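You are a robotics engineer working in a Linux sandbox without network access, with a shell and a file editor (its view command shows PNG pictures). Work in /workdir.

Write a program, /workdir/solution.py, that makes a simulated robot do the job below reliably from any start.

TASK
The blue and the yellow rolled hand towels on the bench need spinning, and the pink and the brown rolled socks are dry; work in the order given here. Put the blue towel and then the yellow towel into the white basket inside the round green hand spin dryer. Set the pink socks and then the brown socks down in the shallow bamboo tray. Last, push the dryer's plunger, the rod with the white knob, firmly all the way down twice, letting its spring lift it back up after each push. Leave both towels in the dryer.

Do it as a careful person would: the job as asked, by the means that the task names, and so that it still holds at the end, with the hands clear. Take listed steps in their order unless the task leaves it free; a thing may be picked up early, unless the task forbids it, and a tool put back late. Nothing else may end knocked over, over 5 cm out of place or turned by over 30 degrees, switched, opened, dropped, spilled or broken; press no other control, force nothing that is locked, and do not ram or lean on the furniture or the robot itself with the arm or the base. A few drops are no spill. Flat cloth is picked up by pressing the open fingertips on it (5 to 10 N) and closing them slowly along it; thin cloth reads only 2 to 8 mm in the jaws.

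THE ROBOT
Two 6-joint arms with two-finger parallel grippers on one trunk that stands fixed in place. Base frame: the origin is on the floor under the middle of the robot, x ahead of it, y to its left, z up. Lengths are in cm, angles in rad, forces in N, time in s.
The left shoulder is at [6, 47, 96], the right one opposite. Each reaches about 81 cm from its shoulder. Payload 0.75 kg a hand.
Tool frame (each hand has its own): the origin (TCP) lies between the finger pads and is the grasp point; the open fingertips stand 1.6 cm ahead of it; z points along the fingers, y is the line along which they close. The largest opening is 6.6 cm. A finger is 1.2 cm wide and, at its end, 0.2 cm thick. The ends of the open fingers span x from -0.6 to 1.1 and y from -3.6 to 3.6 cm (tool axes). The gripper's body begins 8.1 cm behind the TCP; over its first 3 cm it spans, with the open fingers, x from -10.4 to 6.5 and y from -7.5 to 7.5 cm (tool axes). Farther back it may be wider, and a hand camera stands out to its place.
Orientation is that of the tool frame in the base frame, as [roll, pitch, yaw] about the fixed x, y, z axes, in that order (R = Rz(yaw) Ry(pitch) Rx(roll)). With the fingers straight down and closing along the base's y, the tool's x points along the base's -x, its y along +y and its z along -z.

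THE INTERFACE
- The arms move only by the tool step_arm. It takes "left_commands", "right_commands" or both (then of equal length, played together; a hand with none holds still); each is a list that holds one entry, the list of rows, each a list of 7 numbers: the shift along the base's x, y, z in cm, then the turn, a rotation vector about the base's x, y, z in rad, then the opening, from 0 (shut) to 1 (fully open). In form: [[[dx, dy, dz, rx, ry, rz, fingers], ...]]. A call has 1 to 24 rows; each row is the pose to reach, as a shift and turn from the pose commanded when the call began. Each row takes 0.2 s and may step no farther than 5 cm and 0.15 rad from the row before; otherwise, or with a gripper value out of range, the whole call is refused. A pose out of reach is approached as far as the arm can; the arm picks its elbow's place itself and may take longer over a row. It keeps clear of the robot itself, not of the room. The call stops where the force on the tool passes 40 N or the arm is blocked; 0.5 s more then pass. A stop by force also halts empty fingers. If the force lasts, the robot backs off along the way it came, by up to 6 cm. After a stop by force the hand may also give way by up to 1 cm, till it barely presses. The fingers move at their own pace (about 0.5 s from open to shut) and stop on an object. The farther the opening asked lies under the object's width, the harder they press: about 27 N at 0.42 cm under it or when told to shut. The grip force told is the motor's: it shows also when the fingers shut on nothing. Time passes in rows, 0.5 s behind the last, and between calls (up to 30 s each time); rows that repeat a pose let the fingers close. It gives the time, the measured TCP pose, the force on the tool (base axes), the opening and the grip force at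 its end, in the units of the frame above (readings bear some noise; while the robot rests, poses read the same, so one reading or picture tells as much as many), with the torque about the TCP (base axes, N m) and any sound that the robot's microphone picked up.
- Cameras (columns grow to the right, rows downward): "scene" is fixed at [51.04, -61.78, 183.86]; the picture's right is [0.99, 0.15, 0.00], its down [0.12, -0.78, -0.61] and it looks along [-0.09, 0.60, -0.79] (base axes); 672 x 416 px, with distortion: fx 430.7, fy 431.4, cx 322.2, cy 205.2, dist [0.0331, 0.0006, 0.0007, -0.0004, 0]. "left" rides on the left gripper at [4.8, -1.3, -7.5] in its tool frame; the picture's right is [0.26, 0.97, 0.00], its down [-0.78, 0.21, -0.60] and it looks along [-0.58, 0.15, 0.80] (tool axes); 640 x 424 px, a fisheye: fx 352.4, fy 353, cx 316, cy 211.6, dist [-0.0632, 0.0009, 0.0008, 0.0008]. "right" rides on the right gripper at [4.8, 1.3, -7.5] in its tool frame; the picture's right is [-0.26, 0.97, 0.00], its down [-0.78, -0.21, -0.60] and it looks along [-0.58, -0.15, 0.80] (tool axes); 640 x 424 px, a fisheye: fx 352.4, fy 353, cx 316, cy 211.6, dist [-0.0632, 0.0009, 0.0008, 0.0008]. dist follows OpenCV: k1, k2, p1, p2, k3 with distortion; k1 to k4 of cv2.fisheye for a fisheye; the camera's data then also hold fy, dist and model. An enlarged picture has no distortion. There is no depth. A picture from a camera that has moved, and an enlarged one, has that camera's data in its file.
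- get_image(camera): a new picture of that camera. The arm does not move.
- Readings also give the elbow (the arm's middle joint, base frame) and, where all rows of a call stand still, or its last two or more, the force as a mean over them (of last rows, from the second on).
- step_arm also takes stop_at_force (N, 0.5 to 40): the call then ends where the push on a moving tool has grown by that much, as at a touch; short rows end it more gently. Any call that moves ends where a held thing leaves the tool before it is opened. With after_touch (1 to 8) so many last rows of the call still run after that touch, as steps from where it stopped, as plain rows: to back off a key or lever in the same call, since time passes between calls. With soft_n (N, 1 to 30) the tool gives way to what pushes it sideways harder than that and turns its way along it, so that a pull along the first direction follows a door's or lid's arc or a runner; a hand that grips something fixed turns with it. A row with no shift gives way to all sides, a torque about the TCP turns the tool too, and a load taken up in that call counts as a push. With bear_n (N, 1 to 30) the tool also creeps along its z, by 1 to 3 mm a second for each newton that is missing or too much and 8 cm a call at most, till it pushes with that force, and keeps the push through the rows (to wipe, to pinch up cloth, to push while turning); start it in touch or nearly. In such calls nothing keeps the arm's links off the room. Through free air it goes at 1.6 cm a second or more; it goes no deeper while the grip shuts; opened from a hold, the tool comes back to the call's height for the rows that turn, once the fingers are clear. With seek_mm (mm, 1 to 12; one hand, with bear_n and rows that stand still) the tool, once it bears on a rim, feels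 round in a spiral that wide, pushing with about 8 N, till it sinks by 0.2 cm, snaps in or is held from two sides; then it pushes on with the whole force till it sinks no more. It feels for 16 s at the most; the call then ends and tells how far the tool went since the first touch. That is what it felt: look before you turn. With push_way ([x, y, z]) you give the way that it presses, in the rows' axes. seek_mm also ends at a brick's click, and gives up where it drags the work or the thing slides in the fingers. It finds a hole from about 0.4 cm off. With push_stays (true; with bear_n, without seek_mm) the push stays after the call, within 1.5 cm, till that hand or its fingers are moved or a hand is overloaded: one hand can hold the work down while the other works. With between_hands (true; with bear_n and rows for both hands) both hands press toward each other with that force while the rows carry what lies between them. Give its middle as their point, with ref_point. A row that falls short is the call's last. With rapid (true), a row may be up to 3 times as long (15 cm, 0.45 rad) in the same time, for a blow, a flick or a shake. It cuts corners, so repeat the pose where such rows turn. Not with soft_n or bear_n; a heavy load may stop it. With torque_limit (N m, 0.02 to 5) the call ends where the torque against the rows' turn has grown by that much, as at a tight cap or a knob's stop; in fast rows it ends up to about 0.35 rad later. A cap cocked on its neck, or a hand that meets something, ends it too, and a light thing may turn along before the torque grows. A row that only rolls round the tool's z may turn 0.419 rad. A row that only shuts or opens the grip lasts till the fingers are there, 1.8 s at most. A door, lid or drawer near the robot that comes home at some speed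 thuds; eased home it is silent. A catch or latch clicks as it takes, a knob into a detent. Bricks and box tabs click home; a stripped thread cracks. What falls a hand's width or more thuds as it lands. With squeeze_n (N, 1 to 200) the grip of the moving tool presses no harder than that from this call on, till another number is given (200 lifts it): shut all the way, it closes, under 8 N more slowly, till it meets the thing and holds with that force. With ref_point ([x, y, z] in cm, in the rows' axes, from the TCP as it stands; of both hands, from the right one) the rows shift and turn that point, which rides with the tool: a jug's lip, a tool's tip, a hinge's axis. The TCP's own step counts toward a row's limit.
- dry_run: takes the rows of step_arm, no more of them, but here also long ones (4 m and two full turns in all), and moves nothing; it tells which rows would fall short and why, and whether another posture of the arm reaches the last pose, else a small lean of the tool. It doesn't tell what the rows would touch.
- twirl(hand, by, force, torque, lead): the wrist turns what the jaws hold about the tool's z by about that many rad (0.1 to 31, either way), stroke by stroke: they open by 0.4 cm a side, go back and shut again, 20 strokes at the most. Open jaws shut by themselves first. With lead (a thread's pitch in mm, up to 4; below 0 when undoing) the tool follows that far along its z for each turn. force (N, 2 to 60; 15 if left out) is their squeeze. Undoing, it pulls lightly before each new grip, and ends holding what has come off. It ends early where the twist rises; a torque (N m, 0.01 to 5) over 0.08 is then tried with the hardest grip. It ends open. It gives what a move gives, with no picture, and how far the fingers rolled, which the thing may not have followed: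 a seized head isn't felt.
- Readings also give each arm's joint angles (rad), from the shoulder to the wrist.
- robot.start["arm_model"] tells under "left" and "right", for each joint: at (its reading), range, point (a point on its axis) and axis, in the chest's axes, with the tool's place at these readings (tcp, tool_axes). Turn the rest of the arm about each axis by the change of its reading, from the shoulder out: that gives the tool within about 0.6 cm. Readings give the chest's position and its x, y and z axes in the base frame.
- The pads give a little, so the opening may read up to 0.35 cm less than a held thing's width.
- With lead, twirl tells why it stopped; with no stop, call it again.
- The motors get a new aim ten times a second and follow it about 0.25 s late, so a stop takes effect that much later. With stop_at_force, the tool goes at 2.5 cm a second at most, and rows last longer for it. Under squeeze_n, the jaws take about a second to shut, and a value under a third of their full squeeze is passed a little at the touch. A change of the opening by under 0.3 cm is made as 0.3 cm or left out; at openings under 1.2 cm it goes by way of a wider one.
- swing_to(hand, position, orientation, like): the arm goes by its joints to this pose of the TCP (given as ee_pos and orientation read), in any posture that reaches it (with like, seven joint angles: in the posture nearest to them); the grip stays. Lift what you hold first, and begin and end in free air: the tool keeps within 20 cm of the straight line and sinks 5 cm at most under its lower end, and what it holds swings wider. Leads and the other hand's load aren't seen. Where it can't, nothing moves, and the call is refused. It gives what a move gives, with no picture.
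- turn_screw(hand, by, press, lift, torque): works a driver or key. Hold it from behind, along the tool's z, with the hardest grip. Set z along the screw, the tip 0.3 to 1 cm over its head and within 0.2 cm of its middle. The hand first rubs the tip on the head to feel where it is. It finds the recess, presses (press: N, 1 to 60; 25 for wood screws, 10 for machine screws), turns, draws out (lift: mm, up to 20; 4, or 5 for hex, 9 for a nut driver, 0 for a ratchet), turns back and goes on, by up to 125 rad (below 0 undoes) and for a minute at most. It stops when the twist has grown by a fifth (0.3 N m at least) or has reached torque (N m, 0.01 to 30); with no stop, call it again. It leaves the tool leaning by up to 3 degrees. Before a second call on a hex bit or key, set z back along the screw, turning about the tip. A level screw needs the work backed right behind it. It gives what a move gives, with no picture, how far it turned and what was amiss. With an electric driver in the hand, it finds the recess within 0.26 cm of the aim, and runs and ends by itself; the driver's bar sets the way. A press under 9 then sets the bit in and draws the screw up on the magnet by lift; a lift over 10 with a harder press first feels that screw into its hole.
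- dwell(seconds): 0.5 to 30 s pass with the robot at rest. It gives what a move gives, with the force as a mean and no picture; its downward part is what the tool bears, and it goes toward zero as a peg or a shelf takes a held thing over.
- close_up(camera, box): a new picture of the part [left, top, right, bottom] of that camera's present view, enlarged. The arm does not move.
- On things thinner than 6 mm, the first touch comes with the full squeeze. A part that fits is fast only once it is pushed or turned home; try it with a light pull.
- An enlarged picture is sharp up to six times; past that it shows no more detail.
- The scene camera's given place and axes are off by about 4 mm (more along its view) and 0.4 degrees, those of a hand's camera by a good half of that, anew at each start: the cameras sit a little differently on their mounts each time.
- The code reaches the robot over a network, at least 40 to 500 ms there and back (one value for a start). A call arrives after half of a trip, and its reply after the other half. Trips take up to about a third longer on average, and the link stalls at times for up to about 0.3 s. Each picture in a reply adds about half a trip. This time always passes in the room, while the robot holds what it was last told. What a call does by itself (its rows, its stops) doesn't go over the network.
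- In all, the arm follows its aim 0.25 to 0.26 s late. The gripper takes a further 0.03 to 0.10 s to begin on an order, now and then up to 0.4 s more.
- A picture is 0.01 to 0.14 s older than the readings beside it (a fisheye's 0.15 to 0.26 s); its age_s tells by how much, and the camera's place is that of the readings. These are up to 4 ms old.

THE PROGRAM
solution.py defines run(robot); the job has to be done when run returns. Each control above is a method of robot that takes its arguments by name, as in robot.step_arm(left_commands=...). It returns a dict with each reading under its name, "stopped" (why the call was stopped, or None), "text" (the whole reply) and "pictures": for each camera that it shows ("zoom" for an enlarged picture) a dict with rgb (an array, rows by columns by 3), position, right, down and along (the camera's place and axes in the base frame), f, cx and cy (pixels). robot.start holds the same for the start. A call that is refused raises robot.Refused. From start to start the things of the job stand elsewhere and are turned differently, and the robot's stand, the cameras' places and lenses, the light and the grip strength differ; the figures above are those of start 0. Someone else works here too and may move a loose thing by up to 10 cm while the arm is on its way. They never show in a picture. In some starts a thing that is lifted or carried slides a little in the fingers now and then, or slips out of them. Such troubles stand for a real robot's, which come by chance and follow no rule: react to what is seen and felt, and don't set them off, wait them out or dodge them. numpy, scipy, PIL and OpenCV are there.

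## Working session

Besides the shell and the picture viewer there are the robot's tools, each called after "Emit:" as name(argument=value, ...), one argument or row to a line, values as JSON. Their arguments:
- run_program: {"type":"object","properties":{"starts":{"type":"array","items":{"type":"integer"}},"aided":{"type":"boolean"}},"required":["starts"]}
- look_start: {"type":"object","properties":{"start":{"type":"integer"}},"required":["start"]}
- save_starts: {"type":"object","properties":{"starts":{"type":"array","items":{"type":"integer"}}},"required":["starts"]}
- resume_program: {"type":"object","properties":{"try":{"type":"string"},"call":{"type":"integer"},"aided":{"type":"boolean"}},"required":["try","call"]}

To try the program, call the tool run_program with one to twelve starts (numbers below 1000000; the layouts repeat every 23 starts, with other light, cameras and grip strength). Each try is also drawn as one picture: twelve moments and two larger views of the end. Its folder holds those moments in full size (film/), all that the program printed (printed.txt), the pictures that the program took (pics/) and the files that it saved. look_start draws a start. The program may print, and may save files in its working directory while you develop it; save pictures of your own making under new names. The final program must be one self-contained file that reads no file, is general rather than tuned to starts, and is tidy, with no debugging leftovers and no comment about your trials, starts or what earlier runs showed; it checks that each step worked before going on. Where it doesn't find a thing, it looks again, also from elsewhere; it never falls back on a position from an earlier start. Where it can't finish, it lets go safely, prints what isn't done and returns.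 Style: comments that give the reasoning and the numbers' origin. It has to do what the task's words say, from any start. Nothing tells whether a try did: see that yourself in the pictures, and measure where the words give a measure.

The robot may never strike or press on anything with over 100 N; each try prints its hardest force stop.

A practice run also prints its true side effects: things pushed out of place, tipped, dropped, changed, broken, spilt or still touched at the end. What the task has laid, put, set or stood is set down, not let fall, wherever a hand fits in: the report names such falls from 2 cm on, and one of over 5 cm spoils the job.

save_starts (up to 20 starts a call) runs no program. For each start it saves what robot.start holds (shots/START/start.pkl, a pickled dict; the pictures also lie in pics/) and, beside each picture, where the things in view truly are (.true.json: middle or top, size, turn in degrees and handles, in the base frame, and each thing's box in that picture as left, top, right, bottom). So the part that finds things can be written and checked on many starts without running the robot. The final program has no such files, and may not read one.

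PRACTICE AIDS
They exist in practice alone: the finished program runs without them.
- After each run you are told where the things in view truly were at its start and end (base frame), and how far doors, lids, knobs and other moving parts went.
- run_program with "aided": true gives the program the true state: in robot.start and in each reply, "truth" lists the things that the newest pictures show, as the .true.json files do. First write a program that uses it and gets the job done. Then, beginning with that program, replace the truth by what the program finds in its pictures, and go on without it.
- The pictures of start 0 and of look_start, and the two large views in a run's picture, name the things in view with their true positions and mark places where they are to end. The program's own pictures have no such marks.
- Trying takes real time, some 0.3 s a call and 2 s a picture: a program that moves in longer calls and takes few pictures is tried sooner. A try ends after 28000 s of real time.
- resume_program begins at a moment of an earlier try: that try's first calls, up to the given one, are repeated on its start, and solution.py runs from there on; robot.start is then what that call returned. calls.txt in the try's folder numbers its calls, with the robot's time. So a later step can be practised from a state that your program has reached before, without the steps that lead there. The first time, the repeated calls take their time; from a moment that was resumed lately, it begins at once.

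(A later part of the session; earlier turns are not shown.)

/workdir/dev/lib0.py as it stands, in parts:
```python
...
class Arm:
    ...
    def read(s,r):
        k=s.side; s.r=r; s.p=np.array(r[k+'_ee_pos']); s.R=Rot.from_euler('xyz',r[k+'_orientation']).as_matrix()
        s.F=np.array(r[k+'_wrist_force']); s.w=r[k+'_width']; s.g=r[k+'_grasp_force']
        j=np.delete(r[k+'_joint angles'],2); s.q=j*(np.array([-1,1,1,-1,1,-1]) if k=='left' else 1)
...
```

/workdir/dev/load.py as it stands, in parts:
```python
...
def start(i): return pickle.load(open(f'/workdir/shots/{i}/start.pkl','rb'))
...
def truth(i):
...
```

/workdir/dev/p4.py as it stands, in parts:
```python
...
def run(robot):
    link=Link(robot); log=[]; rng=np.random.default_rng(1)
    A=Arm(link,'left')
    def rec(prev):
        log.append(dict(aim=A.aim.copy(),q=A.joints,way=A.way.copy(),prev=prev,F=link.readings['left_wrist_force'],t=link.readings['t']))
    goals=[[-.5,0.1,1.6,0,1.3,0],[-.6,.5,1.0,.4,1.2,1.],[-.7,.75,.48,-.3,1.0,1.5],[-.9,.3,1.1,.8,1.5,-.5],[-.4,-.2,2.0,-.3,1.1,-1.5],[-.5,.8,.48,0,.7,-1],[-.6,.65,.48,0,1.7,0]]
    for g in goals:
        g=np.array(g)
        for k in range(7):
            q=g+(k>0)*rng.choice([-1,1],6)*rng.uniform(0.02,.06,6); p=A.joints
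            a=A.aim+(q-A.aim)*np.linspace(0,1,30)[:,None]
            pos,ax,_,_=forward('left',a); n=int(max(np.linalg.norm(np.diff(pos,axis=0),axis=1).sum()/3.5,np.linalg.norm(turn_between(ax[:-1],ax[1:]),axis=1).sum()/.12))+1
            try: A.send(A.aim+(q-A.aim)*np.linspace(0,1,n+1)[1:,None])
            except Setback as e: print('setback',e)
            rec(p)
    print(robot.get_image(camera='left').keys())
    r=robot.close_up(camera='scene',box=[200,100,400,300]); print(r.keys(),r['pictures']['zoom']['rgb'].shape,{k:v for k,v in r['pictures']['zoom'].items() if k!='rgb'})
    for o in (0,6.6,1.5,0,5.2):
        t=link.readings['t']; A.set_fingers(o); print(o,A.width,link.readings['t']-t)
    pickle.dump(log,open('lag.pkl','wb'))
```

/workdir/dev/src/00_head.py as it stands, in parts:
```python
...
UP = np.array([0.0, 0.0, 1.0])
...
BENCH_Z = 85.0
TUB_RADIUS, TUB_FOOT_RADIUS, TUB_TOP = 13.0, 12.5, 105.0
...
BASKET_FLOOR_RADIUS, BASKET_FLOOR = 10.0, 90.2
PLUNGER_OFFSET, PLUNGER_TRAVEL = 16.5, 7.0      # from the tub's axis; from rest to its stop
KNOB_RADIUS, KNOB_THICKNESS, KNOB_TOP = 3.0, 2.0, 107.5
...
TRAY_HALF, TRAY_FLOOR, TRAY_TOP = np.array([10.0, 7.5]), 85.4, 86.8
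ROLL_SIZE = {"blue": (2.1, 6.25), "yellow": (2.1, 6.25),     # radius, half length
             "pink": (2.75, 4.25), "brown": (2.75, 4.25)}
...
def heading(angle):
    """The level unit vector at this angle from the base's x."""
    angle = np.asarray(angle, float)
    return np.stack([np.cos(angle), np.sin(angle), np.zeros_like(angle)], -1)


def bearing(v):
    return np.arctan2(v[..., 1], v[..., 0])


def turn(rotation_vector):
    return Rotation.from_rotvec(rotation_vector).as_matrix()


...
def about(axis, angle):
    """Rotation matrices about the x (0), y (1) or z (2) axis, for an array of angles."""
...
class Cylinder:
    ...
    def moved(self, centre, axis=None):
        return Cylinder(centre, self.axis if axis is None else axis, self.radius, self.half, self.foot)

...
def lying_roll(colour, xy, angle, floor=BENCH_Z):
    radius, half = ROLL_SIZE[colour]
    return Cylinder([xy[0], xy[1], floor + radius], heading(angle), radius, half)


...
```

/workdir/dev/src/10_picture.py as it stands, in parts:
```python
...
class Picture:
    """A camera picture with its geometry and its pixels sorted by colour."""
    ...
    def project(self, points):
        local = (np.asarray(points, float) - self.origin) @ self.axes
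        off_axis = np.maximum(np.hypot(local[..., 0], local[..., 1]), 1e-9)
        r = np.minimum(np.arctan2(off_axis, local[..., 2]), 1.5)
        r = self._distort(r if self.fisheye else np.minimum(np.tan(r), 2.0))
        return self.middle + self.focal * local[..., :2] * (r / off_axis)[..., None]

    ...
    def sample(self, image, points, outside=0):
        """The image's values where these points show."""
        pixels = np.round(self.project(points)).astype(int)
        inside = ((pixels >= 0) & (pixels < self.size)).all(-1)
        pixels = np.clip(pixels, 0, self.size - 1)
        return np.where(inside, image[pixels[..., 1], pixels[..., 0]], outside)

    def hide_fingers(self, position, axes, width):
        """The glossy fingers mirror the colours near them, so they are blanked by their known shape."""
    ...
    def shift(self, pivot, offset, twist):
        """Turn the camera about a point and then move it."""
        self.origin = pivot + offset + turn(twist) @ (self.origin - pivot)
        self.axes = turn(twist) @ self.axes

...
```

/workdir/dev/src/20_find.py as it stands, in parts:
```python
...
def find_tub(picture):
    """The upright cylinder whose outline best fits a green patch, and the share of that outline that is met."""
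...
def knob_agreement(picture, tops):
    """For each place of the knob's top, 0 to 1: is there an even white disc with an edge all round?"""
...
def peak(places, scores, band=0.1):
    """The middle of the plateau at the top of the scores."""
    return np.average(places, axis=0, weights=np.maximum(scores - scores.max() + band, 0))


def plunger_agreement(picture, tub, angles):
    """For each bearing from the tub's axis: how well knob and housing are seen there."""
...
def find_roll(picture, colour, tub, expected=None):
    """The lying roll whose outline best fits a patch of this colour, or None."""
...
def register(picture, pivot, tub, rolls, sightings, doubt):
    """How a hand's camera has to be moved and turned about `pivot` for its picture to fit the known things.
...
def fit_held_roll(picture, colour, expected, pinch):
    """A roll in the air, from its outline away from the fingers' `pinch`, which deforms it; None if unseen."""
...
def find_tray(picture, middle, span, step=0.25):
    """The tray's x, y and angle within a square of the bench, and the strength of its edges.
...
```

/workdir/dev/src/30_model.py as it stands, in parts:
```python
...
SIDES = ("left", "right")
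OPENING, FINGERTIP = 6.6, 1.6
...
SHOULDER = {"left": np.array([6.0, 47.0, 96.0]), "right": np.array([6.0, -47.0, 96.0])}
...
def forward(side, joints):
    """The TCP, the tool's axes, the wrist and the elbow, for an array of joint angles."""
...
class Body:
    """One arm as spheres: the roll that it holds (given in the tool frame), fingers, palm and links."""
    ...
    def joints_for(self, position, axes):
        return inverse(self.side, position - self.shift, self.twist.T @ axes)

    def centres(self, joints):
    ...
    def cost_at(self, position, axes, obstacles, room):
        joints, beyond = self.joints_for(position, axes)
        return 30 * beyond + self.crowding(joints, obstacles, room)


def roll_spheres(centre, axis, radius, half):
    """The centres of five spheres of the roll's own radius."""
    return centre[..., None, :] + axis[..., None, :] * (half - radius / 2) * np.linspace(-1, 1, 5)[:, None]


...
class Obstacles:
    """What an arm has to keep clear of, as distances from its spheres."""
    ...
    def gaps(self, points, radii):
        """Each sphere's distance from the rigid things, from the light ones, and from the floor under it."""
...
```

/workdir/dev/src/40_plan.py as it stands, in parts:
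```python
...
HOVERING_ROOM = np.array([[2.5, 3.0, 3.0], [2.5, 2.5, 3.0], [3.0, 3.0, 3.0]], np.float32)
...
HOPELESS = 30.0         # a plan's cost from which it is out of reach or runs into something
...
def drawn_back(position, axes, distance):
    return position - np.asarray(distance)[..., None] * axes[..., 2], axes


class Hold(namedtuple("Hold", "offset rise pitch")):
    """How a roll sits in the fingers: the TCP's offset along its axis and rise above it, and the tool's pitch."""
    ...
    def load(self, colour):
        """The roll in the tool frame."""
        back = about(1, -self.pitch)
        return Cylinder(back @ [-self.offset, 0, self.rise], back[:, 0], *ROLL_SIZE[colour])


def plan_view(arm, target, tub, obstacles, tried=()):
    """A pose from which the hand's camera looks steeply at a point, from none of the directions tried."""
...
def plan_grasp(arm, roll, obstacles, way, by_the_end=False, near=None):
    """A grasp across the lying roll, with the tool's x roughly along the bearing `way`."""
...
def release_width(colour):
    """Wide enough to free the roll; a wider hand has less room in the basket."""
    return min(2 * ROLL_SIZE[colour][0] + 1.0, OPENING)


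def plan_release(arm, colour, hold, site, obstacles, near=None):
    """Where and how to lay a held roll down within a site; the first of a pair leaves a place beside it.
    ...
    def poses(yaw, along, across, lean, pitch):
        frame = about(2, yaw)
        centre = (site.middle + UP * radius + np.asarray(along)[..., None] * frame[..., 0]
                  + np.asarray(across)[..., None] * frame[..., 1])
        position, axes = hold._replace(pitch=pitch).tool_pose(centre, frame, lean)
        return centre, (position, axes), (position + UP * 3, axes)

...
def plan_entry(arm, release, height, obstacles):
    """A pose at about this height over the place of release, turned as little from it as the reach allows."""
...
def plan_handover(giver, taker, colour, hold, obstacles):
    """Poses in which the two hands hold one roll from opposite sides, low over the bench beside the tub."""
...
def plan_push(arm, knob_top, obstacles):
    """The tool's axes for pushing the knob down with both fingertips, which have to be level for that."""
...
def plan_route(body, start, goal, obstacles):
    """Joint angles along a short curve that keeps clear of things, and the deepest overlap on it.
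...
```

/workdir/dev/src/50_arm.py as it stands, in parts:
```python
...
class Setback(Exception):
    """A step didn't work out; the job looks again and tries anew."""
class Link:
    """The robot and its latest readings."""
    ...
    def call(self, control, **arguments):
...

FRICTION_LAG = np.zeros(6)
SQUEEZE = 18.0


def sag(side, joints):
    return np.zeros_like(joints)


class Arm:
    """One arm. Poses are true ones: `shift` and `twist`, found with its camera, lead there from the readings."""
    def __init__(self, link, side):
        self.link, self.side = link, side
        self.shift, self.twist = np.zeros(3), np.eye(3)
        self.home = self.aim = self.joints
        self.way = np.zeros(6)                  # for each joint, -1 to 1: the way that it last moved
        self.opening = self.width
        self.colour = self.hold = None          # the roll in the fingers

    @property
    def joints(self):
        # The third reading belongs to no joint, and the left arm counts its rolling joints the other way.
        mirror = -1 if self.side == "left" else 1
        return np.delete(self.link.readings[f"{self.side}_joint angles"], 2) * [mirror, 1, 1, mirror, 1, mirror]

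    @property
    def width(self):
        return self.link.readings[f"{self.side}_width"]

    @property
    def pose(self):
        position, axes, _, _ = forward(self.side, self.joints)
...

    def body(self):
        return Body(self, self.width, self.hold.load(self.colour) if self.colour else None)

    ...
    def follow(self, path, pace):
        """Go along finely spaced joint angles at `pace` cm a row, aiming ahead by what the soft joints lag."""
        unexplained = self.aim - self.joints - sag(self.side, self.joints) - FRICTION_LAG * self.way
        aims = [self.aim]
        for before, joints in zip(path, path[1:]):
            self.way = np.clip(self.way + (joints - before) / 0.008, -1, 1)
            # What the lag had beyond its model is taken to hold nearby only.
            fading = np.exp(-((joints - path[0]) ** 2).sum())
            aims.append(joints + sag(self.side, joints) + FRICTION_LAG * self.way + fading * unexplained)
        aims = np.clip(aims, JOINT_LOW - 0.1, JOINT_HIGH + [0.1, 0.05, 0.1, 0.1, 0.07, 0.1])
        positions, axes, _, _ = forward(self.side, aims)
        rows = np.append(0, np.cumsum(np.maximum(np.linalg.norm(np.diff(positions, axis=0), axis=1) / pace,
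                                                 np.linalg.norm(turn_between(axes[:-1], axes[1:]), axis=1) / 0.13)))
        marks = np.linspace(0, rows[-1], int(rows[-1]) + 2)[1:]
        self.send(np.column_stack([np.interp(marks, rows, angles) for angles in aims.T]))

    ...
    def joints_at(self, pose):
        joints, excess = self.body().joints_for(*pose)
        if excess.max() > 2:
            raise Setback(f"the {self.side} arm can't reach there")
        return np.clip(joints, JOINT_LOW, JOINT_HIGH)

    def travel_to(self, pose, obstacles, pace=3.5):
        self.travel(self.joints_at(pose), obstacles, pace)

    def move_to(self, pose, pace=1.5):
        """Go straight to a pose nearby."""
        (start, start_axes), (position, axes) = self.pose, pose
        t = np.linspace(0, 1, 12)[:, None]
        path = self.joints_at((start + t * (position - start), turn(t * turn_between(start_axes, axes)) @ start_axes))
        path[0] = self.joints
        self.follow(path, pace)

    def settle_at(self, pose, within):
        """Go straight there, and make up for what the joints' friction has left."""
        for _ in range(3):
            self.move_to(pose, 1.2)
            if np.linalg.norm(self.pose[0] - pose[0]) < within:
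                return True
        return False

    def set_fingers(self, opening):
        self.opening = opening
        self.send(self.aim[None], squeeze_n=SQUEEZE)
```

```bash
cd /workdir/dev; python3 - <<'E'
s=open('src/50_arm.py').read()
s=s.replace('''FRICTION_LAG = np.zeros(6)
SQUEEZE = 18.0


def sag(side, joints):
    return np.zeros_like(joints)
''','''# By how much each joint stays behind its command in the way that it moves; fitted to readings in free air.
FRICTION_LAG = np.array([0.0033, 0.018, 0.0075, 0.005, 0.0055, 0.003])
SQUEEZE = 18.0          # holds a roll of 40 g many times over, and leaves it round enough to lie as it is laid


def sag(side, joints):
    """What the command needs on top of the joint angles to carry the arm's weight; from the same fit."""
    reach = np.linalg.norm((forward(side, joints)[2] - SHOULDER[side])[:2])
    return np.array([0, -0.0005 * reach, -0.0056, 0, 0, 0])
''')
s=s.replace('''        self.home = self.aim = self.joints
''','''        self.home = self.joints
        self.aim = self.home + sag(side, self.home)
''').replace('/ 0.008, -1, 1)','/ 0.003, -1, 1)')
s=s.replace('''    def body(self):''','''    @property
    def at_home(self):
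        return np.abs(self.joints - self.home).max() < 0.1

    def body(self):''')
open('src/50_arm.py','w').write(s)
s=open('src/40_plan.py').read().replace('(position + UP * 3, axes)','(position + UP * 4, axes)')
open('src/40_plan.py','w').write(s)
E
cat > src/60_job.py <<'E'

# ---------------------------------------------------------------- what is known about the bench

TOWELS, SOCKS = ("blue", "yellow"), ("pink", "brown")
# How far a hand may truly be from where it is thought to be: x, y, z, and turns about them.
# At first this includes the scene camera's error, since all places are kept in that camera's terms.
FIRST_DOUBT = np.array([1.5, 1.5, 0.5, 0.06, 0.06, 0.06])
NEW_POSTURE_DOUBT = np.array([0.7, 0.7, 0.4, 0.04, 0.04, 0.04])
SAME_POSTURE_DOUBT = np.array([0.3, 0.3, 0.2, 0.015, 0.015, 0.015])
BEARINGS = np.radians(np.arange(360.0))
CLEAR_SHARE = 0.6       # with less of a roll in view, its place along its axis is unsure
CLEAR_TRAY = 0.65       # the tray's edges score 0.75 and more, the bench's grain under 0.5


def apart(first, second):
    return np.linalg.norm((first - second)[:2])


class Bench:
    """Where the things are, kept up to date from the pictures."""

    def __init__(self, link, arms):
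        self.link, self.arms = link, arms
        self.overview = self.tub = self.tray = None
        self.plunger_votes = np.zeros(len(BEARINGS))
        self.rolls, self.unsure = {}, set(ROLL_SIZE)
        self.checked_arms = set()

    @property
    def plunger_bearing(self):
        return BEARINGS[self.plunger_votes.argmax()]

    @property
    def knob_top(self):
        return np.append(self.tub.centre[:2], KNOB_TOP) + PLUNGER_OFFSET * heading(self.plunger_bearing)

    @property
    def tray_middle(self):
        return np.append(self.tray[:2], TRAY_FLOOR)

    @property
    def basket_middle(self):
        return np.append(self.tub.centre[:2], BASKET_FLOOR)

    def loose_colours(self):
        return [colour for colour in ROLL_SIZE if all(arm.colour != colour for arm in self.arms)]

    def obstacles(self, arm=None, without=None, knob=True):
        """What stands in the way; with an arm given, the other arm too unless it is at home."""
        others = [other for other in self.arms if arm not in (None, other) and not other.at_home]
        spheres = (others[0].body().centres(others[0].joints), others[0].body().radii) if others else None
        rolls = [self.rolls[colour] for colour in self.loose_colours() if colour in self.rolls and colour != without]
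        return Obstacles(self.tub.centre, self.plunger_bearing, self.tray, rolls, spheres, knob)

    def in_place(self, colour):
        if colour in self.unsure or colour not in self.loose_colours():
            return False
        roll = self.rolls[colour]
        if colour in TOWELS:
            return apart(roll.centre, self.tub.centre) < BASKET_FLOOR_RADIUS
        ends = roll.centre + np.outer([1, -1], roll.half * roll.axis) - self.tray_middle
        return bool((np.abs(ends @ about(2, self.tray[2]))[:, :2] < TRAY_HALF - 0.3).all())

    def site(self, colour):
        """Where this roll belongs."""
        pair, middle, reach = (TOWELS, self.basket_middle, 5.5) if colour in TOWELS else (SOCKS, self.tray_middle, 6.5)
        return SimpleNamespace(middle=middle, reach=reach, empty=not any(map(self.in_place, pair)),
                               entry=TUB_TOP + 5 if colour in TOWELS else TRAY_TOP + 10)

    def scene_picture(self, middle=None, span=0):
        """A new picture from the fixed camera; enlarged to a square of the bench, if one is given."""
        if middle is None:
            self.overview = Picture(self.link.call("get_image", camera="scene")["pictures"]["scene"])
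            return self.overview
        corners = self.overview.project(middle + span * np.array([[1, 1, 0], [1, -1, 0], [-1, 1, 0], [-1, -1, 0]]))
        box = np.concatenate([corners.min(0), corners.max(0)]).clip(0, np.tile(self.overview.size, 2))
        return Picture(self.link.call("close_up", camera="scene", box=box.round().tolist())["pictures"]["zoom"])

    def hand_picture(self, arm):
        picture = Picture(self.link.call("get_image", camera=arm.side)["pictures"][arm.side])
        position, axes, _, _ = forward(arm.side, arm.joints)
        picture.hide_fingers(position, axes, arm.width)
        picture.shift(position, arm.shift, Rotation.from_matrix(arm.twist).as_rotvec())
        return picture

    def note_tub(self, picture):
        tub, share = find_tub(picture)
        if tub is not None and (self.tub is None or (share > 0.4 and apart(tub.centre, self.tub.centre) > 2)):
            self.unsure.update(colour for colour in TOWELS if self.in_place(colour))
            self.tub, self.plunger_votes = tub, 0.3 * self.plunger_votes
            self.note_plunger(picture)

    def note_plunger(self, picture):
        self.plunger_votes += np.maximum(plunger_agreement(picture, self.tub, BEARINGS), 0) ** 2

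    def note_tray(self, picture, middle, span):
        tray, strength = find_tray(picture, middle, span, 0.25 if span < 30 else 0.35)
        if strength > CLEAR_TRAY:
            if self.tray is not None and apart(tray, self.tray) > 2.5:
                self.unsure.update(colour for colour in SOCKS if self.in_place(colour))
            self.tray = tray
        return strength > CLEAR_TRAY

    def sight_rolls(self, picture):
        """The rolls in a picture, without poor sightings that contradict what is known."""
        sightings = {}
        for colour in self.loose_colours():
            known = self.rolls.get(colour)
            seen = find_roll(picture, colour, self.tub, known)
            if seen and (colour in self.unsure or seen.share > CLEAR_SHARE or apart(seen.roll.centre, known.centre) < 3):
                sightings[colour] = seen
        return sightings

    def note_rolls(self, picture, sightings, placed):
        for colour in self.loose_colours():
            if colour in placed:
                self.rolls[colour] = placed[colour]
                if sightings[colour].share > CLEAR_SHARE:
                    self.unsure.discard(colour)
            elif colour not in sightings and colour not in self.unsure:
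                body = self.rolls[colour]
                if picture.sample(picture.masks["wood"], roll_spheres(body.centre, body.axis, 3, body.half)).all():
                    self.unsure.add(colour)

    def glance(self):
        """Check with the scene camera whether someone has moved anything."""
        picture = self.scene_picture((self.basket_middle + self.tray_middle) / 2, 42)
        self.note_tub(picture)
        sightings = self.sight_rolls(picture)
        # A hand's camera measures better, so only what is new is taken from this one.
        self.note_rolls(picture, sightings, {
            colour: seen.roll for colour, seen in sightings.items()
            if colour in self.unsure or apart(seen.roll.centre, self.rolls[colour].centre) > 3})
        return picture

    def look(self, arm, doubt=NEW_POSTURE_DOUBT):
        """Take a hand's picture, correct the hand's pose and the rolls' places by it, and tell which were seen."""
        if arm not in self.checked_arms:
            doubt = FIRST_DOUBT
        elif doubt is NEW_POSTURE_DOUBT:
            arm.shift = arm.shift * [1, 1, 0.5]         # the height's error is mostly the posture's own
        picture, pivot = self.hand_picture(arm), arm.pose[0]
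        sightings = self.sight_rolls(picture)
        marks = {colour: roll for colour, roll in self.rolls.items() if colour not in self.unsure}
        offset, twist, placed = register(picture, pivot, self.tub, marks, sightings, doubt)
        arm.shift, arm.twist = arm.shift + offset, turn(twist) @ arm.twist
        self.checked_arms.add(arm)
        picture.shift(pivot, offset, twist)
        self.note_rolls(picture, sightings, placed)
        return picture, set(sightings)


# ---------------------------------------------------------------- the job

ATTEMPTS = 7


class Job:
    def __init__(self, robot):
        self.link = Link(robot)
        self.arms = [Arm(self.link, side) for side in SIDES]
        self.bench = Bench(self.link, self.arms)
        self.views = []             # what was looked at lately, and along which ray
        self.pushes = 0

    def other(self, arm):
        return self.arms[1 - self.arms.index(arm)]

    def holder(self):
        return next((arm for arm in self.arms if arm.colour), None)

    def go_home(self, arm):
        if not arm.at_home:
            arm.travel(arm.home, self.bench.obstacles(arm))

    def travel(self, arm, pose):
        """Bring a hand to a pose, with the other arm out of the way."""
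        self.go_home(self.other(arm))
        if not arm.colour:
            arm.opening = OPENING
        arm.travel_to(pose, self.bench.obstacles(arm))

    def inspect(self, target, arm=None):
        """Look at a place from above, with the given arm or the better placed one, from a new direction."""
        tried = [ray for place, ray in self.views if apart(place, target) < 8]
        arm, view = min(((arm, plan_view(arm, target, self.bench.tub, self.bench.obstacles(), tried))
                         for arm in ([arm] if arm else self.arms)), key=lambda option: option[1].cost)
        self.views.append((target, view.ray))
        self.travel(arm, view.pose)
        return self.bench.look(arm)[0]

    def survey(self):
        """Find the dryer and the tray; if the scene camera doesn't show them, the hands look round."""
        bench, everywhere = self.bench, np.array([50.0, 15.0, BENCH_Z])

        def pictures():
            yield bench.scene_picture()
            yield bench.scene_picture(everywhere, 50)
            # At their home height the hands pass over all that stands on the bench.
            for swing in (0.0, 0.5, 0.9, 0.0):
                for arm in self.arms:
                    inward = np.array([-swing * np.sign(SHOULDER[arm.side][1]), 0, 0, 0, 0, 0])
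                    arm.follow(np.linspace(arm.joints, arm.home + inward, 20), 3.5)
                    yield bench.hand_picture(arm)
                yield bench.scene_picture(everywhere, 50)

        for picture in pictures():
            bench.note_tub(picture)
            if bench.tray is None:
                bench.note_tray(picture, everywhere, 45)
            if bench.tub is not None and bench.tray is not None:
                bench.note_plunger(bench.glance())
                return
        raise Setback("the dryer or the tray is nowhere to be seen")

    def locate(self, colour):
        """Make sure of a roll's place: by the scene camera, else from above its last place and all over the bench."""
        bench = self.bench
        bench.glance()
        between = (bench.basket_middle + bench.tray_middle) / 2 * [1, 1, 0] + UP * BENCH_Z
        places = [None, None, between, bench.basket_middle, None, bench.tray_middle - [15, 0, 0],
                  between + [15, 0, 0], None, between - [15, 0, 0]]
        for place in places:
            if colour not in bench.unsure:
                return
            if place is not None or colour in bench.rolls:
                self.inspect(bench.rolls[colour].centre if place is None else place)
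        if colour in bench.unsure:
            raise Setback(f"the {colour} roll is nowhere to be seen")

    def check_in(self, arm):
        """Before an arm first goes near anything, its camera finds out where the hand truly is."""
        if arm not in self.bench.checked_arms:
            tub, tray = self.bench.basket_middle, self.bench.tray_middle
            target = tub + UP * 10 if arm.side == "right" else (tub + 2 * tray) / 3 - [8, 0, 0]
            self.bench.note_plunger(self.inspect(target, arm))

    def can_lay(self, arm, colour, hold):
        """What it would cost this arm to lay the roll down where it belongs."""
        return plan_release(arm, colour, hold, self.bench.site(colour), self.bench.obstacles(without=colour)).cost

    def choose_grasp(self, colour):
        """The arm and grasp that bring the roll to its place best, by way of the other hand if need be."""
        roll, obstacles = self.bench.rolls[colour], self.bench.obstacles(without=colour)
        ways = bearing(roll.axis) + np.array([0, np.pi])
        laying = {arm: self.can_lay(arm, colour, Hold(0.0, 0.2, 0.0)) for arm in self.arms}
        options = []
        for arm in self.arms:
            if np.linalg.norm(roll.centre - SHOULDER[arm.side]) > 85:
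                continue
            for way in ways:
                if laying[arm] < HOPELESS:
                    grasp = plan_grasp(arm, roll, obstacles, way)
                    if grasp.cost < HOPELESS:
                        options.append((grasp.cost + self.can_lay(arm, colour, grasp.hold), arm, grasp))
                if colour in TOWELS and laying[self.other(arm)] < HOPELESS:
                    grasp = plan_grasp(arm, roll, obstacles, way, by_the_end=True)
                    if grasp.cost < HOPELESS:
                        options.append((grasp.cost + HANDOVER_COST + laying[self.other(arm)], arm, grasp))
        if not options:
            raise Setback(f"no hand can bring the {colour} roll to its place")
        return min(options, key=lambda option: option[0])[1:]

    def pick(self, colour):
        bench = self.bench
        arm, grasp = self.choose_grasp(colour)
        if arm not in bench.checked_arms:
            self.check_in(arm)
            return self.pick(colour)
        self.travel(arm, grasp.hover)
        # Two looks on the way down: the second is taken with the fingertips 1 cm over the roll.
        for doubt in (NEW_POSTURE_DOUBT, SAME_POSTURE_DOUBT):
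            before = bench.rolls[colour]
            if colour not in bench.look(arm, doubt)[1]:
                bench.unsure.add(colour)
                raise Setback(f"the {colour} roll is no longer there")
            roll = bench.rolls[colour]
            grasp = plan_grasp(arm, roll, bench.obstacles(without=colour), grasp.way, grasp.by_the_end, grasp.values)
            if apart(roll.centre, before.centre) > 3 or abs(roll.axis @ before.axis) < 0.9 or grasp.cost > HOPELESS:
                raise Setback(f"the {colour} roll lies otherwise than planned")
            poised = drawn_back(*grasp.pose, (roll.radius + FINGERTIP + 0.8) / max(-grasp.pose[1][2, 2], 0.7))
            if apart(arm.pose[0], poised[0]) > 0.6 or doubt is NEW_POSTURE_DOUBT:
                arm.move_to(poised)
        if not arm.settle_at(grasp.pose, 0.5) and np.linalg.norm(arm.pose[0] - grasp.pose[0]) > 1.2:
            raise Setback(f"the fingers don't get round the {colour} roll")
        self.grip(arm, colour, grasp.hold)
        arm.move_to(grasp.hover, 2.0)
        self.check_hold(arm)

    def grip(self, arm, colour, hold):
        arm.set_fingers(0.0)
        if arm.width < 0.3 * ROLL_SIZE[colour][0]:
            arm.set_fingers(OPENING)
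            raise Setback(f"the fingers missed the {colour} roll")
        arm.colour, arm.hold = colour, hold

    def check_hold(self, arm):
        """Squeezed, a roll keeps a third of its width at least; empty fingers shut all the way."""
        if arm.colour and arm.width < 0.2 * ROLL_SIZE[arm.colour][0]:
            colour, arm.colour = arm.colour, None
            self.bench.rolls[colour] = lying_roll(colour, arm.pose[0], bearing(arm.pose[1][:, 0]))
            self.bench.unsure.add(colour)
            raise Setback(f"the {colour} roll has slipped out")

    def hand_over(self, giver):
        bench, taker, colour = self.bench, self.other(giver), giver.colour
        self.go_home(taker)
        plan = plan_handover(giver, taker, colour, giver.hold, bench.obstacles())
        if plan.cost > HOPELESS:
            raise Setback("the hands can't meet")
        self.travel(giver, plan.given)
        self.check_hold(giver)
        taker.opening = OPENING
        taker.travel_to(drawn_back(*plan.taken, 7), bench.obstacles(taker))
        planned_axis = plan.taken[1] @ plan.hold.load(colour).axis
        (pinch, axes), load = giver.pose, giver.hold.load(colour)
        roll = load.moved(pinch + axes @ load.centre, axes @ load.axis * np.sign(giver.hold.offset))
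        for distance in (4.5, 0):
            roll = fit_held_roll(bench.hand_picture(taker), colour, roll, roll.centre + abs(giver.hold.offset) * roll.axis)
            self.check_hold(giver)
            if roll is None:
                raise Setback(f"the {taker.side} hand doesn't see the {colour} roll")
            pose = (roll.centre + plan.hold.offset * roll.axis, turn(np.cross(planned_axis, roll.axis)) @ plan.taken[1])
            taker.settle_at(drawn_back(*pose, distance), 0.6)
        self.grip(taker, colour, plan.hold)
        giver.set_fingers(OPENING)
        giver.colour = None
        giver.move_to(drawn_back(*plan.given, 7))
        self.check_hold(taker)
        self.go_home(giver)

    def lay_down(self, arm, release):
        """Lower the held roll onto its floor, open there, and rise clear of it."""
        colour = arm.colour
        arm.travel_to(release.above, self.bench.obstacles(arm), 2.0)
        self.check_hold(arm)
        if not arm.settle_at(release.pose, 0.6) and arm.pose[0][2] > release.pose[0][2] + 1.5:
            raise Setback(f"something is in the {colour} roll's way")
        arm.set_fingers(release_width(colour))
        arm.colour, self.bench.rolls[colour] = None, release.roll
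        self.bench.unsure.add(colour)
        arm.move_to(release.above)

    def put_away(self, arm):
        bench, colour = self.bench, arm.colour
        site = bench.site(colour)
        release = plan_release(arm, colour, arm.hold, site, bench.obstacles())
        if release.cost > HOPELESS:
            raise Setback(f"the {arm.side} hand can't lay the {colour} roll down")
        entry = plan_entry(arm, release, site.entry, bench.obstacles())
        self.travel(arm, entry)
        picture = bench.glance()
        if colour in SOCKS:
            bench.note_tray(picture, site.middle, 24)
        bench.look(arm)
        if apart(bench.site(colour).middle, site.middle) > 3:
            raise Setback(f"the {colour} roll's place has been moved")
        release = plan_release(arm, colour, arm.hold, bench.site(colour), bench.obstacles(), release.values)
        if release.cost > HOPELESS:
            raise Setback(f"the {colour} roll's place is no longer free")
        self.lay_down(arm, release)
        if colour in TOWELS:
            arm.travel_to(entry, bench.obstacles(arm), 2.5)
            arm.set_fingers(OPENING)
            bench.look(arm)
        else:
            bench.note_tray(self.inspect(site.middle, arm), site.middle, 24)

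    def deliver(self, colour):
        """One go at bringing a roll from wherever it is to its place."""
        bench = self.bench
        if not self.holder():
            self.locate(colour)
            if bench.in_place(colour):
                return
            if colour in SOCKS:
                bench.note_tray(bench.scene_picture(bench.tray_middle, 26), bench.tray_middle, 24)
            self.pick(colour)
        arm = self.holder()
        if colour in TOWELS and abs(arm.hold.offset) > 3:
            taker = self.other(arm)
            if self.can_lay(arm, colour, arm.hold) > HANDOVER_COST + self.can_lay(taker, colour, Hold(0.0, 0.2, 0.0)):
                self.hand_over(arm)
        self.put_away(self.holder())
        if colour in bench.unsure:
            self.locate(colour)
        if not bench.in_place(colour):
            raise Setback(f"the {colour} roll isn't in its place")

    def find_knob(self, arm):
        """The knob's top as the hand's camera sees it; it has to be all the way up."""
        picture, _ = self.bench.look(arm)
        line = np.arange(-4, 4.1, 0.25)
        places = self.bench.knob_top + np.stack(np.meshgrid(line, line, [0.0, -2.5, -5.0]), -1).reshape(-1, 3)
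        scores = knob_agreement(picture, places)
        top = peak(places, scores)
        if scores.max() < 0.4 or top[2] < KNOB_TOP - 1.5:
            raise Setback("the plunger's knob isn't seen at its rest")
        return np.append(top[:2], KNOB_TOP)

    def push_down(self, arm, top, axes):
        """One stroke: down until the plunger's stop halts the hand."""
        def tips_at(depth):
            return drawn_back(top - UP * depth, axes, FINGERTIP)

        def depth():
            return tips_at(0)[0][2] - arm.pose[0][2]

        arm.set_fingers(1.5)
        arm.settle_at(tips_at(-1.5), 0.5)
        try:
            arm.move_to(tips_at(PLUNGER_TRAVEL + 0.5), 2.5)
            # Each further 0.8 cm of command is about 8 N more, and is followed unless the stop is reached.
            while depth() < PLUNGER_TRAVEL + 2:
                before = depth()
                arm.move_to(tips_at(before + 0.8))
                if depth() - before < 0.25 and depth() > PLUNGER_TRAVEL - 1.2:
                    return
        except Setback:
            # The stop by force lets the hand give way by up to 1 cm.
            if depth() > PLUNGER_TRAVEL - 1.5:
                return
        raise Setback("the plunger wasn't pushed to its stop")

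    def pump(self):
        bench = self.bench
        bench.glance()
        arm, plan = min(((arm, plan_push(arm, bench.knob_top, bench.obstacles(knob=False))) for arm in self.arms),
                        key=lambda option: option[1].cost)
        if plan.cost > HOPELESS:
            raise Setback("no hand reaches the plunger")
        self.check_in(arm)
        self.travel(arm, drawn_back(bench.knob_top + UP * 5, plan.axes, FINGERTIP))
        top = self.find_knob(arm)
        while self.pushes < 2:
            self.push_down(arm, top, plan.axes)
            self.pushes += 1
            arm.settle_at(drawn_back(top + UP * 5, plan.axes, FINGERTIP), 1.5)
            arm.set_fingers(OPENING)
            top = self.find_knob(arm)

    def recover(self):
        """After a setback: learn whether a held roll is still there, and draw the hands back from what they are near."""
        holder = self.holder()
        for arm in sorted(self.arms, key=lambda arm: arm is holder):
            try:
                arm.set_fingers(0.0 if arm.colour else max(arm.opening, 5.2))
                self.check_hold(arm)
            except Setback as setback:
                print(setback)
            body = arm.body()
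            if self.bench.tub is not None and self.bench.tray is not None and not arm.at_home:
                obstacles = self.bench.obstacles(arm)
                ways_out = [arm.pose, drawn_back(*arm.pose, 5), (arm.pose[0] + UP * 5, arm.pose[1])]
                arm.move_to(min(ways_out, key=lambda pose: body.cost_at(*pose, obstacles, HOVERING_ROOM)))

    def persist(self, step, *arguments):
        """Try a step again until it works; tell whether it did."""
        self.views = []
        for attempt in range(ATTEMPTS):
            try:
                if attempt:
                    self.recover()
                step(*arguments)
                return True
            except Setback as setback:
                print(f"{step.__name__} {' '.join(arguments)}: {setback}")
        return False

    def withdraw(self):
        """Lay down on the bench whatever is still held, and bring both hands home."""
        bench, arm = self.bench, self.holder()
        if arm:
            self.go_home(self.other(arm))
            middle = np.append((bench.basket_middle + 2 * bench.tray_middle)[:2] / 3, BENCH_Z)
            free = SimpleNamespace(middle=middle, reach=12, empty=False)
            self.lay_down(arm, plan_release(arm, arm.colour, arm.hold, free, bench.obstacles()))
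        for arm in self.arms:
            self.go_home(arm)

    def work(self):
        """Do the steps in their order, and give the first one that failed."""
        if not self.persist(self.survey):
            return "anything: the dryer or the tray wasn't found"
        # The second round costs nothing unless a roll has been moved since it was put away.
        for colour in 2 * (*TOWELS, *SOCKS):
            if not self.bench.in_place(colour) and not self.persist(self.deliver, colour):
                return f"putting the {colour} roll away, and all that follows it"
        if not self.persist(self.pump):
            return f"the plunger's two pushes ({self.pushes} made)"
        return None


def run(robot):
    job = Job(robot)
    undone = job.work()
    if job.bench.tub is not None and job.bench.tray is not None:
        job.persist(job.withdraw)
    print(f"Not done: {undone}." if undone else "Done.")
E
sed -i 's/^HOPELESS = 30.0 .*/&\nHANDOVER_COST = 6.0     # a hand-over is worth avoiding at the price of a fairly awkward grasp/' src/40_plan.py
cat > t10.py <<'E'
# offline planning of the whole job on true places
from load import *
import sys,time
class R:
    class Refused(Exception): pass
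def setq(job,arm,q):
    m=-1 if arm.side=='left' else 1
    job.link.readings[f'{arm.side}_joint angles']=np.insert(q*[m,1,1,m,1,m],2,0)
def mg(arm,body,pose,ob,skipload=True):
    q,b=body.joints_for(*pose); g=ob.gaps(body.centres(q),body.radii); k=body.part>0
    return f'(b{b:.1f} r{min(g[0].min(),9):.1f} l{min(g[1].min(),9):.1f} f{min(g[2][k].min(),9):.1f} e{q[2]:.1f})'
def go(job,arm,pose,q=None):
    q=arm.joints_at(pose) if q is None else q; ob=job.bench.obstacles(arm); t=time.time(); path,ov=plan_route(arm.body(),arm.joints,q,ob); b=arm.body()
    g=ob.gaps(b.centres(path),b.radii); setq(job,arm,q); L=np.linalg.norm(np.diff(forward(arm.side,path)[0],axis=0),axis=1).sum()
    return f'>[{min(g[0].min(),9):.1f},{min(g[1].min(),9):.1f}{" OV%.1f"%ov if ov>0 else ""} L{L:.0f} {time.time()-t:.1f}s]'
for i in map(int,sys.argv[1:]):
    r=R(); r.start=dict(start(i)); job=Job(r); B=job.bench; T=truth(i)
    B.tub=T['tub']; B.tray=np.array([*T['tray'][:2],np.pi/2]); B.plunger_votes[int(round(np.degrees(bearing(T['knob'].centre-T['tub'].centre))))%360]=1
    B.rolls={c:T[c] for c in ROLL_SIZE}; B.unsure=set()
    for c in ROLL_SIZE:
        t0=time.time(); o=f'{i} {c[:2]} '
        try:
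            arm,g=job.choose_grasp(c); d=np.degrees(g.values)
            o+=f'{time.time()-t0:.0f}s {arm.side[0]} c{g.cost:.0f} k{d[0]:.0f} l{d[1]:.0f} p{d[4]:.0f} o{g.values[2]:.1f} u{g.values[3]:.1f}'+mg(arm,Body(arm,6.6),g.pose,B.obstacles(without=c))
            oth=job.other(arm)
            if not oth.at_home: o+=go(job,oth,None,oth.home)
            o+=go(job,arm,g.hover); arm.colour,arm.hold=c,g.hold; job.link.readings[arm.side+'_width']=1.5
            if g.by_the_end:
                t=time.time(); h=plan_handover(arm,oth,c,g.hold,B.obstacles()); o+=f'\n      HO {time.time()-t:.0f}s c{h.cost:.0f} at{(h.given[0]-B.basket_middle*[1,1,0]).round()} zg{h.given[1][:,2].round(1)} zt{h.taken[1][:,2].round(1)} p{np.degrees(h.hold.pitch):.0f}'
                o+=go(job,arm,h.given)+go(job,oth,drawn_back(*h.taken,7)); setq(job,oth,oth.joints_at(h.taken)); setq(job,arm,arm.joints_at(drawn_back(*h.given,7)))
                oth.colour,oth.hold,arm.colour=c,h.hold,None; job.link.readings[arm.side+'_width']=6.6; job.link.readings[oth.side+'_width']=1.5
                o+=go(job,arm,None,arm.home); arm=oth
            s=B.site(c); p=plan_release(arm,c,arm.hold,s,B.obstacles()); d=np.degrees(p.values)
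            o+=f'\n      put c{p.cost:.0f} al{p.values[1]:.1f} ac{p.values[2]:.1f} l{d[3]:.0f} p{d[4]:.0f}'+mg(arm,Body(arm,release_width(c)),p.pose,B.obstacles())
            e=plan_entry(arm,p,s.entry,B.obstacles()); o+=go(job,arm,e)+go(job,arm,p.above)
            B.rolls[c]=p.roll; arm.colour=None; job.link.readings[arm.side+'_width']=release_width(c); o+=go(job,arm,e)+('' if B.in_place(c) else ' NOTIN')
        except Setback as e:
            o+=f' SETBACK {e}'
            for a in job.arms: a.colour=None
            B.rolls.pop(c)
            B.unsure.add(c)
        print(o.replace('  ',' ').replace('0.','.'),flush=True)
    ps=[plan_push(a,B.knob_top,B.obstacles(knob=False)) for a in job.arms]; print(i,'push',[f'{p.cost:.0f} {p.axes[2,2]:.2f}' for p in ps])
E
time python3 t10.py 0 1 2
```

```text
0 bl 2s r c1 k-2 l7 p-34 o.3 u.3(b.0 r4.0 l5.4 f.4 e.4)>[3.0,5.4 L61 1.2s]
   put c2 al-1.0 ac-2.8 l-16 p-15(b.0 r2.2 l7.2 f.0 e1.0)>[3.0,9.0 L35 1.1s]>[1.4,8.9 L36 1.2s]>[2.6,.8 L21 1.1s]
0 ye 1s l c0 k-0 l0 p-8 o3.9 u.2(b.0 r8.6 l3.0 f.6 e.6)>[4.8,9.0 L46 .0s]>[9.0,5.2 L51 .0s]
   HO 1s c1 at[ -6. 2. 11.] zg[-.1 -1. -.1] zt[ .4 .8 -.5] p-4>[3.4,6.3 L19 1.1s]>[3.8,9.0 L52 .0s]>[4.3,9.0 L41 .0s]
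   put c9 al-.7 ac3.5 l9 p-11(b.0 r.6 l.0 f-.0 e.6)>[3.5,9.0 L23 1.2s]>[1.5,2.6 L24 1.1s]>[1.5,.8 L21 1.4s]
0 pi 1s l c0 k-0 l-0 p-0 o-.0 u.2(b.0 r9.0 l1.3 f1.3 e1.1)>[4.0,9.0 L39 1.3s]>[9.0,4.6 L41 .0s]
   put c1 al-.0 ac3.6 l14 p-15(b.0 r9.0 l2.1 f.5 e.6)>[9.0,4.4 L14 .0s]>[9.0,3.5 L4 .0s]>[9.0,.5 L22 1.2s]
0 br 1s l c0 k-0 l0 p-0 o-.0 u.2(b.0 r9.0 l5.8 f1.3 e1.4)>[9.0,3.8 L15 .0s]
   put c1 al1.3 ac4.1 l-10 p9(b.0 r9.0 l1.1 f.8 e.6)>[9.0,4.7 L15 .0s]>[9.0,2.4 L6 1.3s]>[9.0,.8 L19 1.2s]
0 push ['1361 -0.62', '0 -0.97']
1 bl 3s r c0 k-1 l4 p-14 o.0 u.3(b.0 r3.0 l7.5 f.5 e.5)>[3.9,5.3 L60 2.6s]
   put c2 al-.8 ac-2.8 l-16 p-14(b.0 r2.3 l9.0 f-.0 e1.2)>[3.5,6.7 L35 1.4s]>[1.5,7.4 L40 1.5s]>[2.7,.8 L19 1.3s]
1 ye 1s l c0 k-1 l6 p17 o-4.0 u.3(b.0 r8.7 l.7 f.5 e.6)>[5.9,9.0 L37 .0s]>[7.7,5.4 L54 .0s]
   HO 1s c0 at[-2. 33. 97.] zg[-.5 -.8 -.4] zt[ .9 .3 -.4] p-1>[7.7,2.8 L10 1.2s]>[3.9,9.0 L60 1.8s]>[4.3,7.1 L40 .0s]
   put c9 al-.5 ac3.5 l10 p-9(b.0 r.6 l.0 f-.0 e1.2)>[3.3,4.8 L39 1.2s]>[1.6,2.5 L29 1.3s]>[1.6,.8 L22 1.4s]
1 pi 2s l c0 k-0 l-0 p-0 o-.0 u.2(b.0 r9.0 l1.8 f1.3 e1.3)>[5.6,9.0 L39 .0s]>[9.0,4.6 L39 .0s]
   put c1 al-.0 ac-3.6 l-4 p-10(b.0 r9.0 l1.9 f1.1 e.8)>[9.0,5.5 L16 .0s]>[9.0,3.6 L4 .0s]>[9.0,1.1 L18 2.1s]
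1 br 2s l c0 k0 l0 p-0 o.0 u.2(b.0 r9.0 l7.1 f1.3 e1.8)>[9.0,4.4 L19 .0s]
   put c1 al1.1 ac4.4 l5 p-11(b.0 r9.0 l.9 f1.0 e.6)>[9.0,4.1 L22 .0s]>[9.0,3.2 L4 .0s]>[9.0,1.0 L17 2.1s]
1 push ['1467 -0.62', '0 -1.00']
2 bl 2s r c0 k-0 l5 p-7 o.0 u.3(b.0 r3.2 l7.7 f.5 e.6)>[3.5,5.3 L61 1.1s]
   put c2 al-.4 ac-2.9 l-16 p-12(b.0 r2.2 l8.8 f.0 e1.8)>[3.5,6.8 L35 1.2s]>[1.9,8.3 L22 1.3s]>[2.5,.8 L24 1.2s]
2 ye 1s l c0 k1 l1 p-23 o4.0 u.2(b.0 r7.0 l5.0 f.6 e.4)>[4.8,9.0 L32 1.1s]>[9.0,5.3 L56 .0s]
   HO 1s c0 at[ 2. 35. 98.] zg[-.6 -.8 -.1] zt[ .7 .4 -.6] p2>[6.0,5.5 L16 1.5s]>[3.5,9.0 L60 2.1s]>[4.0,7.7 L36 .0s]
   put c9 al-.6 ac3.4 l10 p-9(b.0 r.7 l.0 f-.0 e1.6)>[3.3,9.0 L41 1.3s]>[1.6,2.5 L36 1.3s]>[1.6,.8 L20 1.3s]
2 pi 2s l c0 k-0 l0 p-0 o.0 u.2(b.0 r9.0 l3.7 f1.3 e2.0)>[3.9,9.0 L27 .0s]>[9.0,4.6 L32 .0s]
   put c0 al-.0 ac3.7 l-1 p3(b.0 r7.8 l1.8 f1.3 e1.1)>[7.8,7.6 L19 .0s]>[7.8,3.8 L4 .0s]>[7.8,1.2 L18 1.7s]
2 br 1s l c0 k-0 l-0 p-0 o.0 u.2(b.0 r9.0 l8.7 f1.3 e2.3)>[7.8,4.6 L26 .0s]
   put c0 al-1.3 ac-4.1 l7 p-1(b.0 r9.0 l1.1 f.9 e1.4)>[9.0,5.5 L22 .0s]>[9.0,2.7 L4 .0s]>[9.0,.9 L21 1.6s]
2 push ['1230 -0.62', '0 -1.00']
real	1m17.129s
user	1m10.816s
sys	0m6.265s
```

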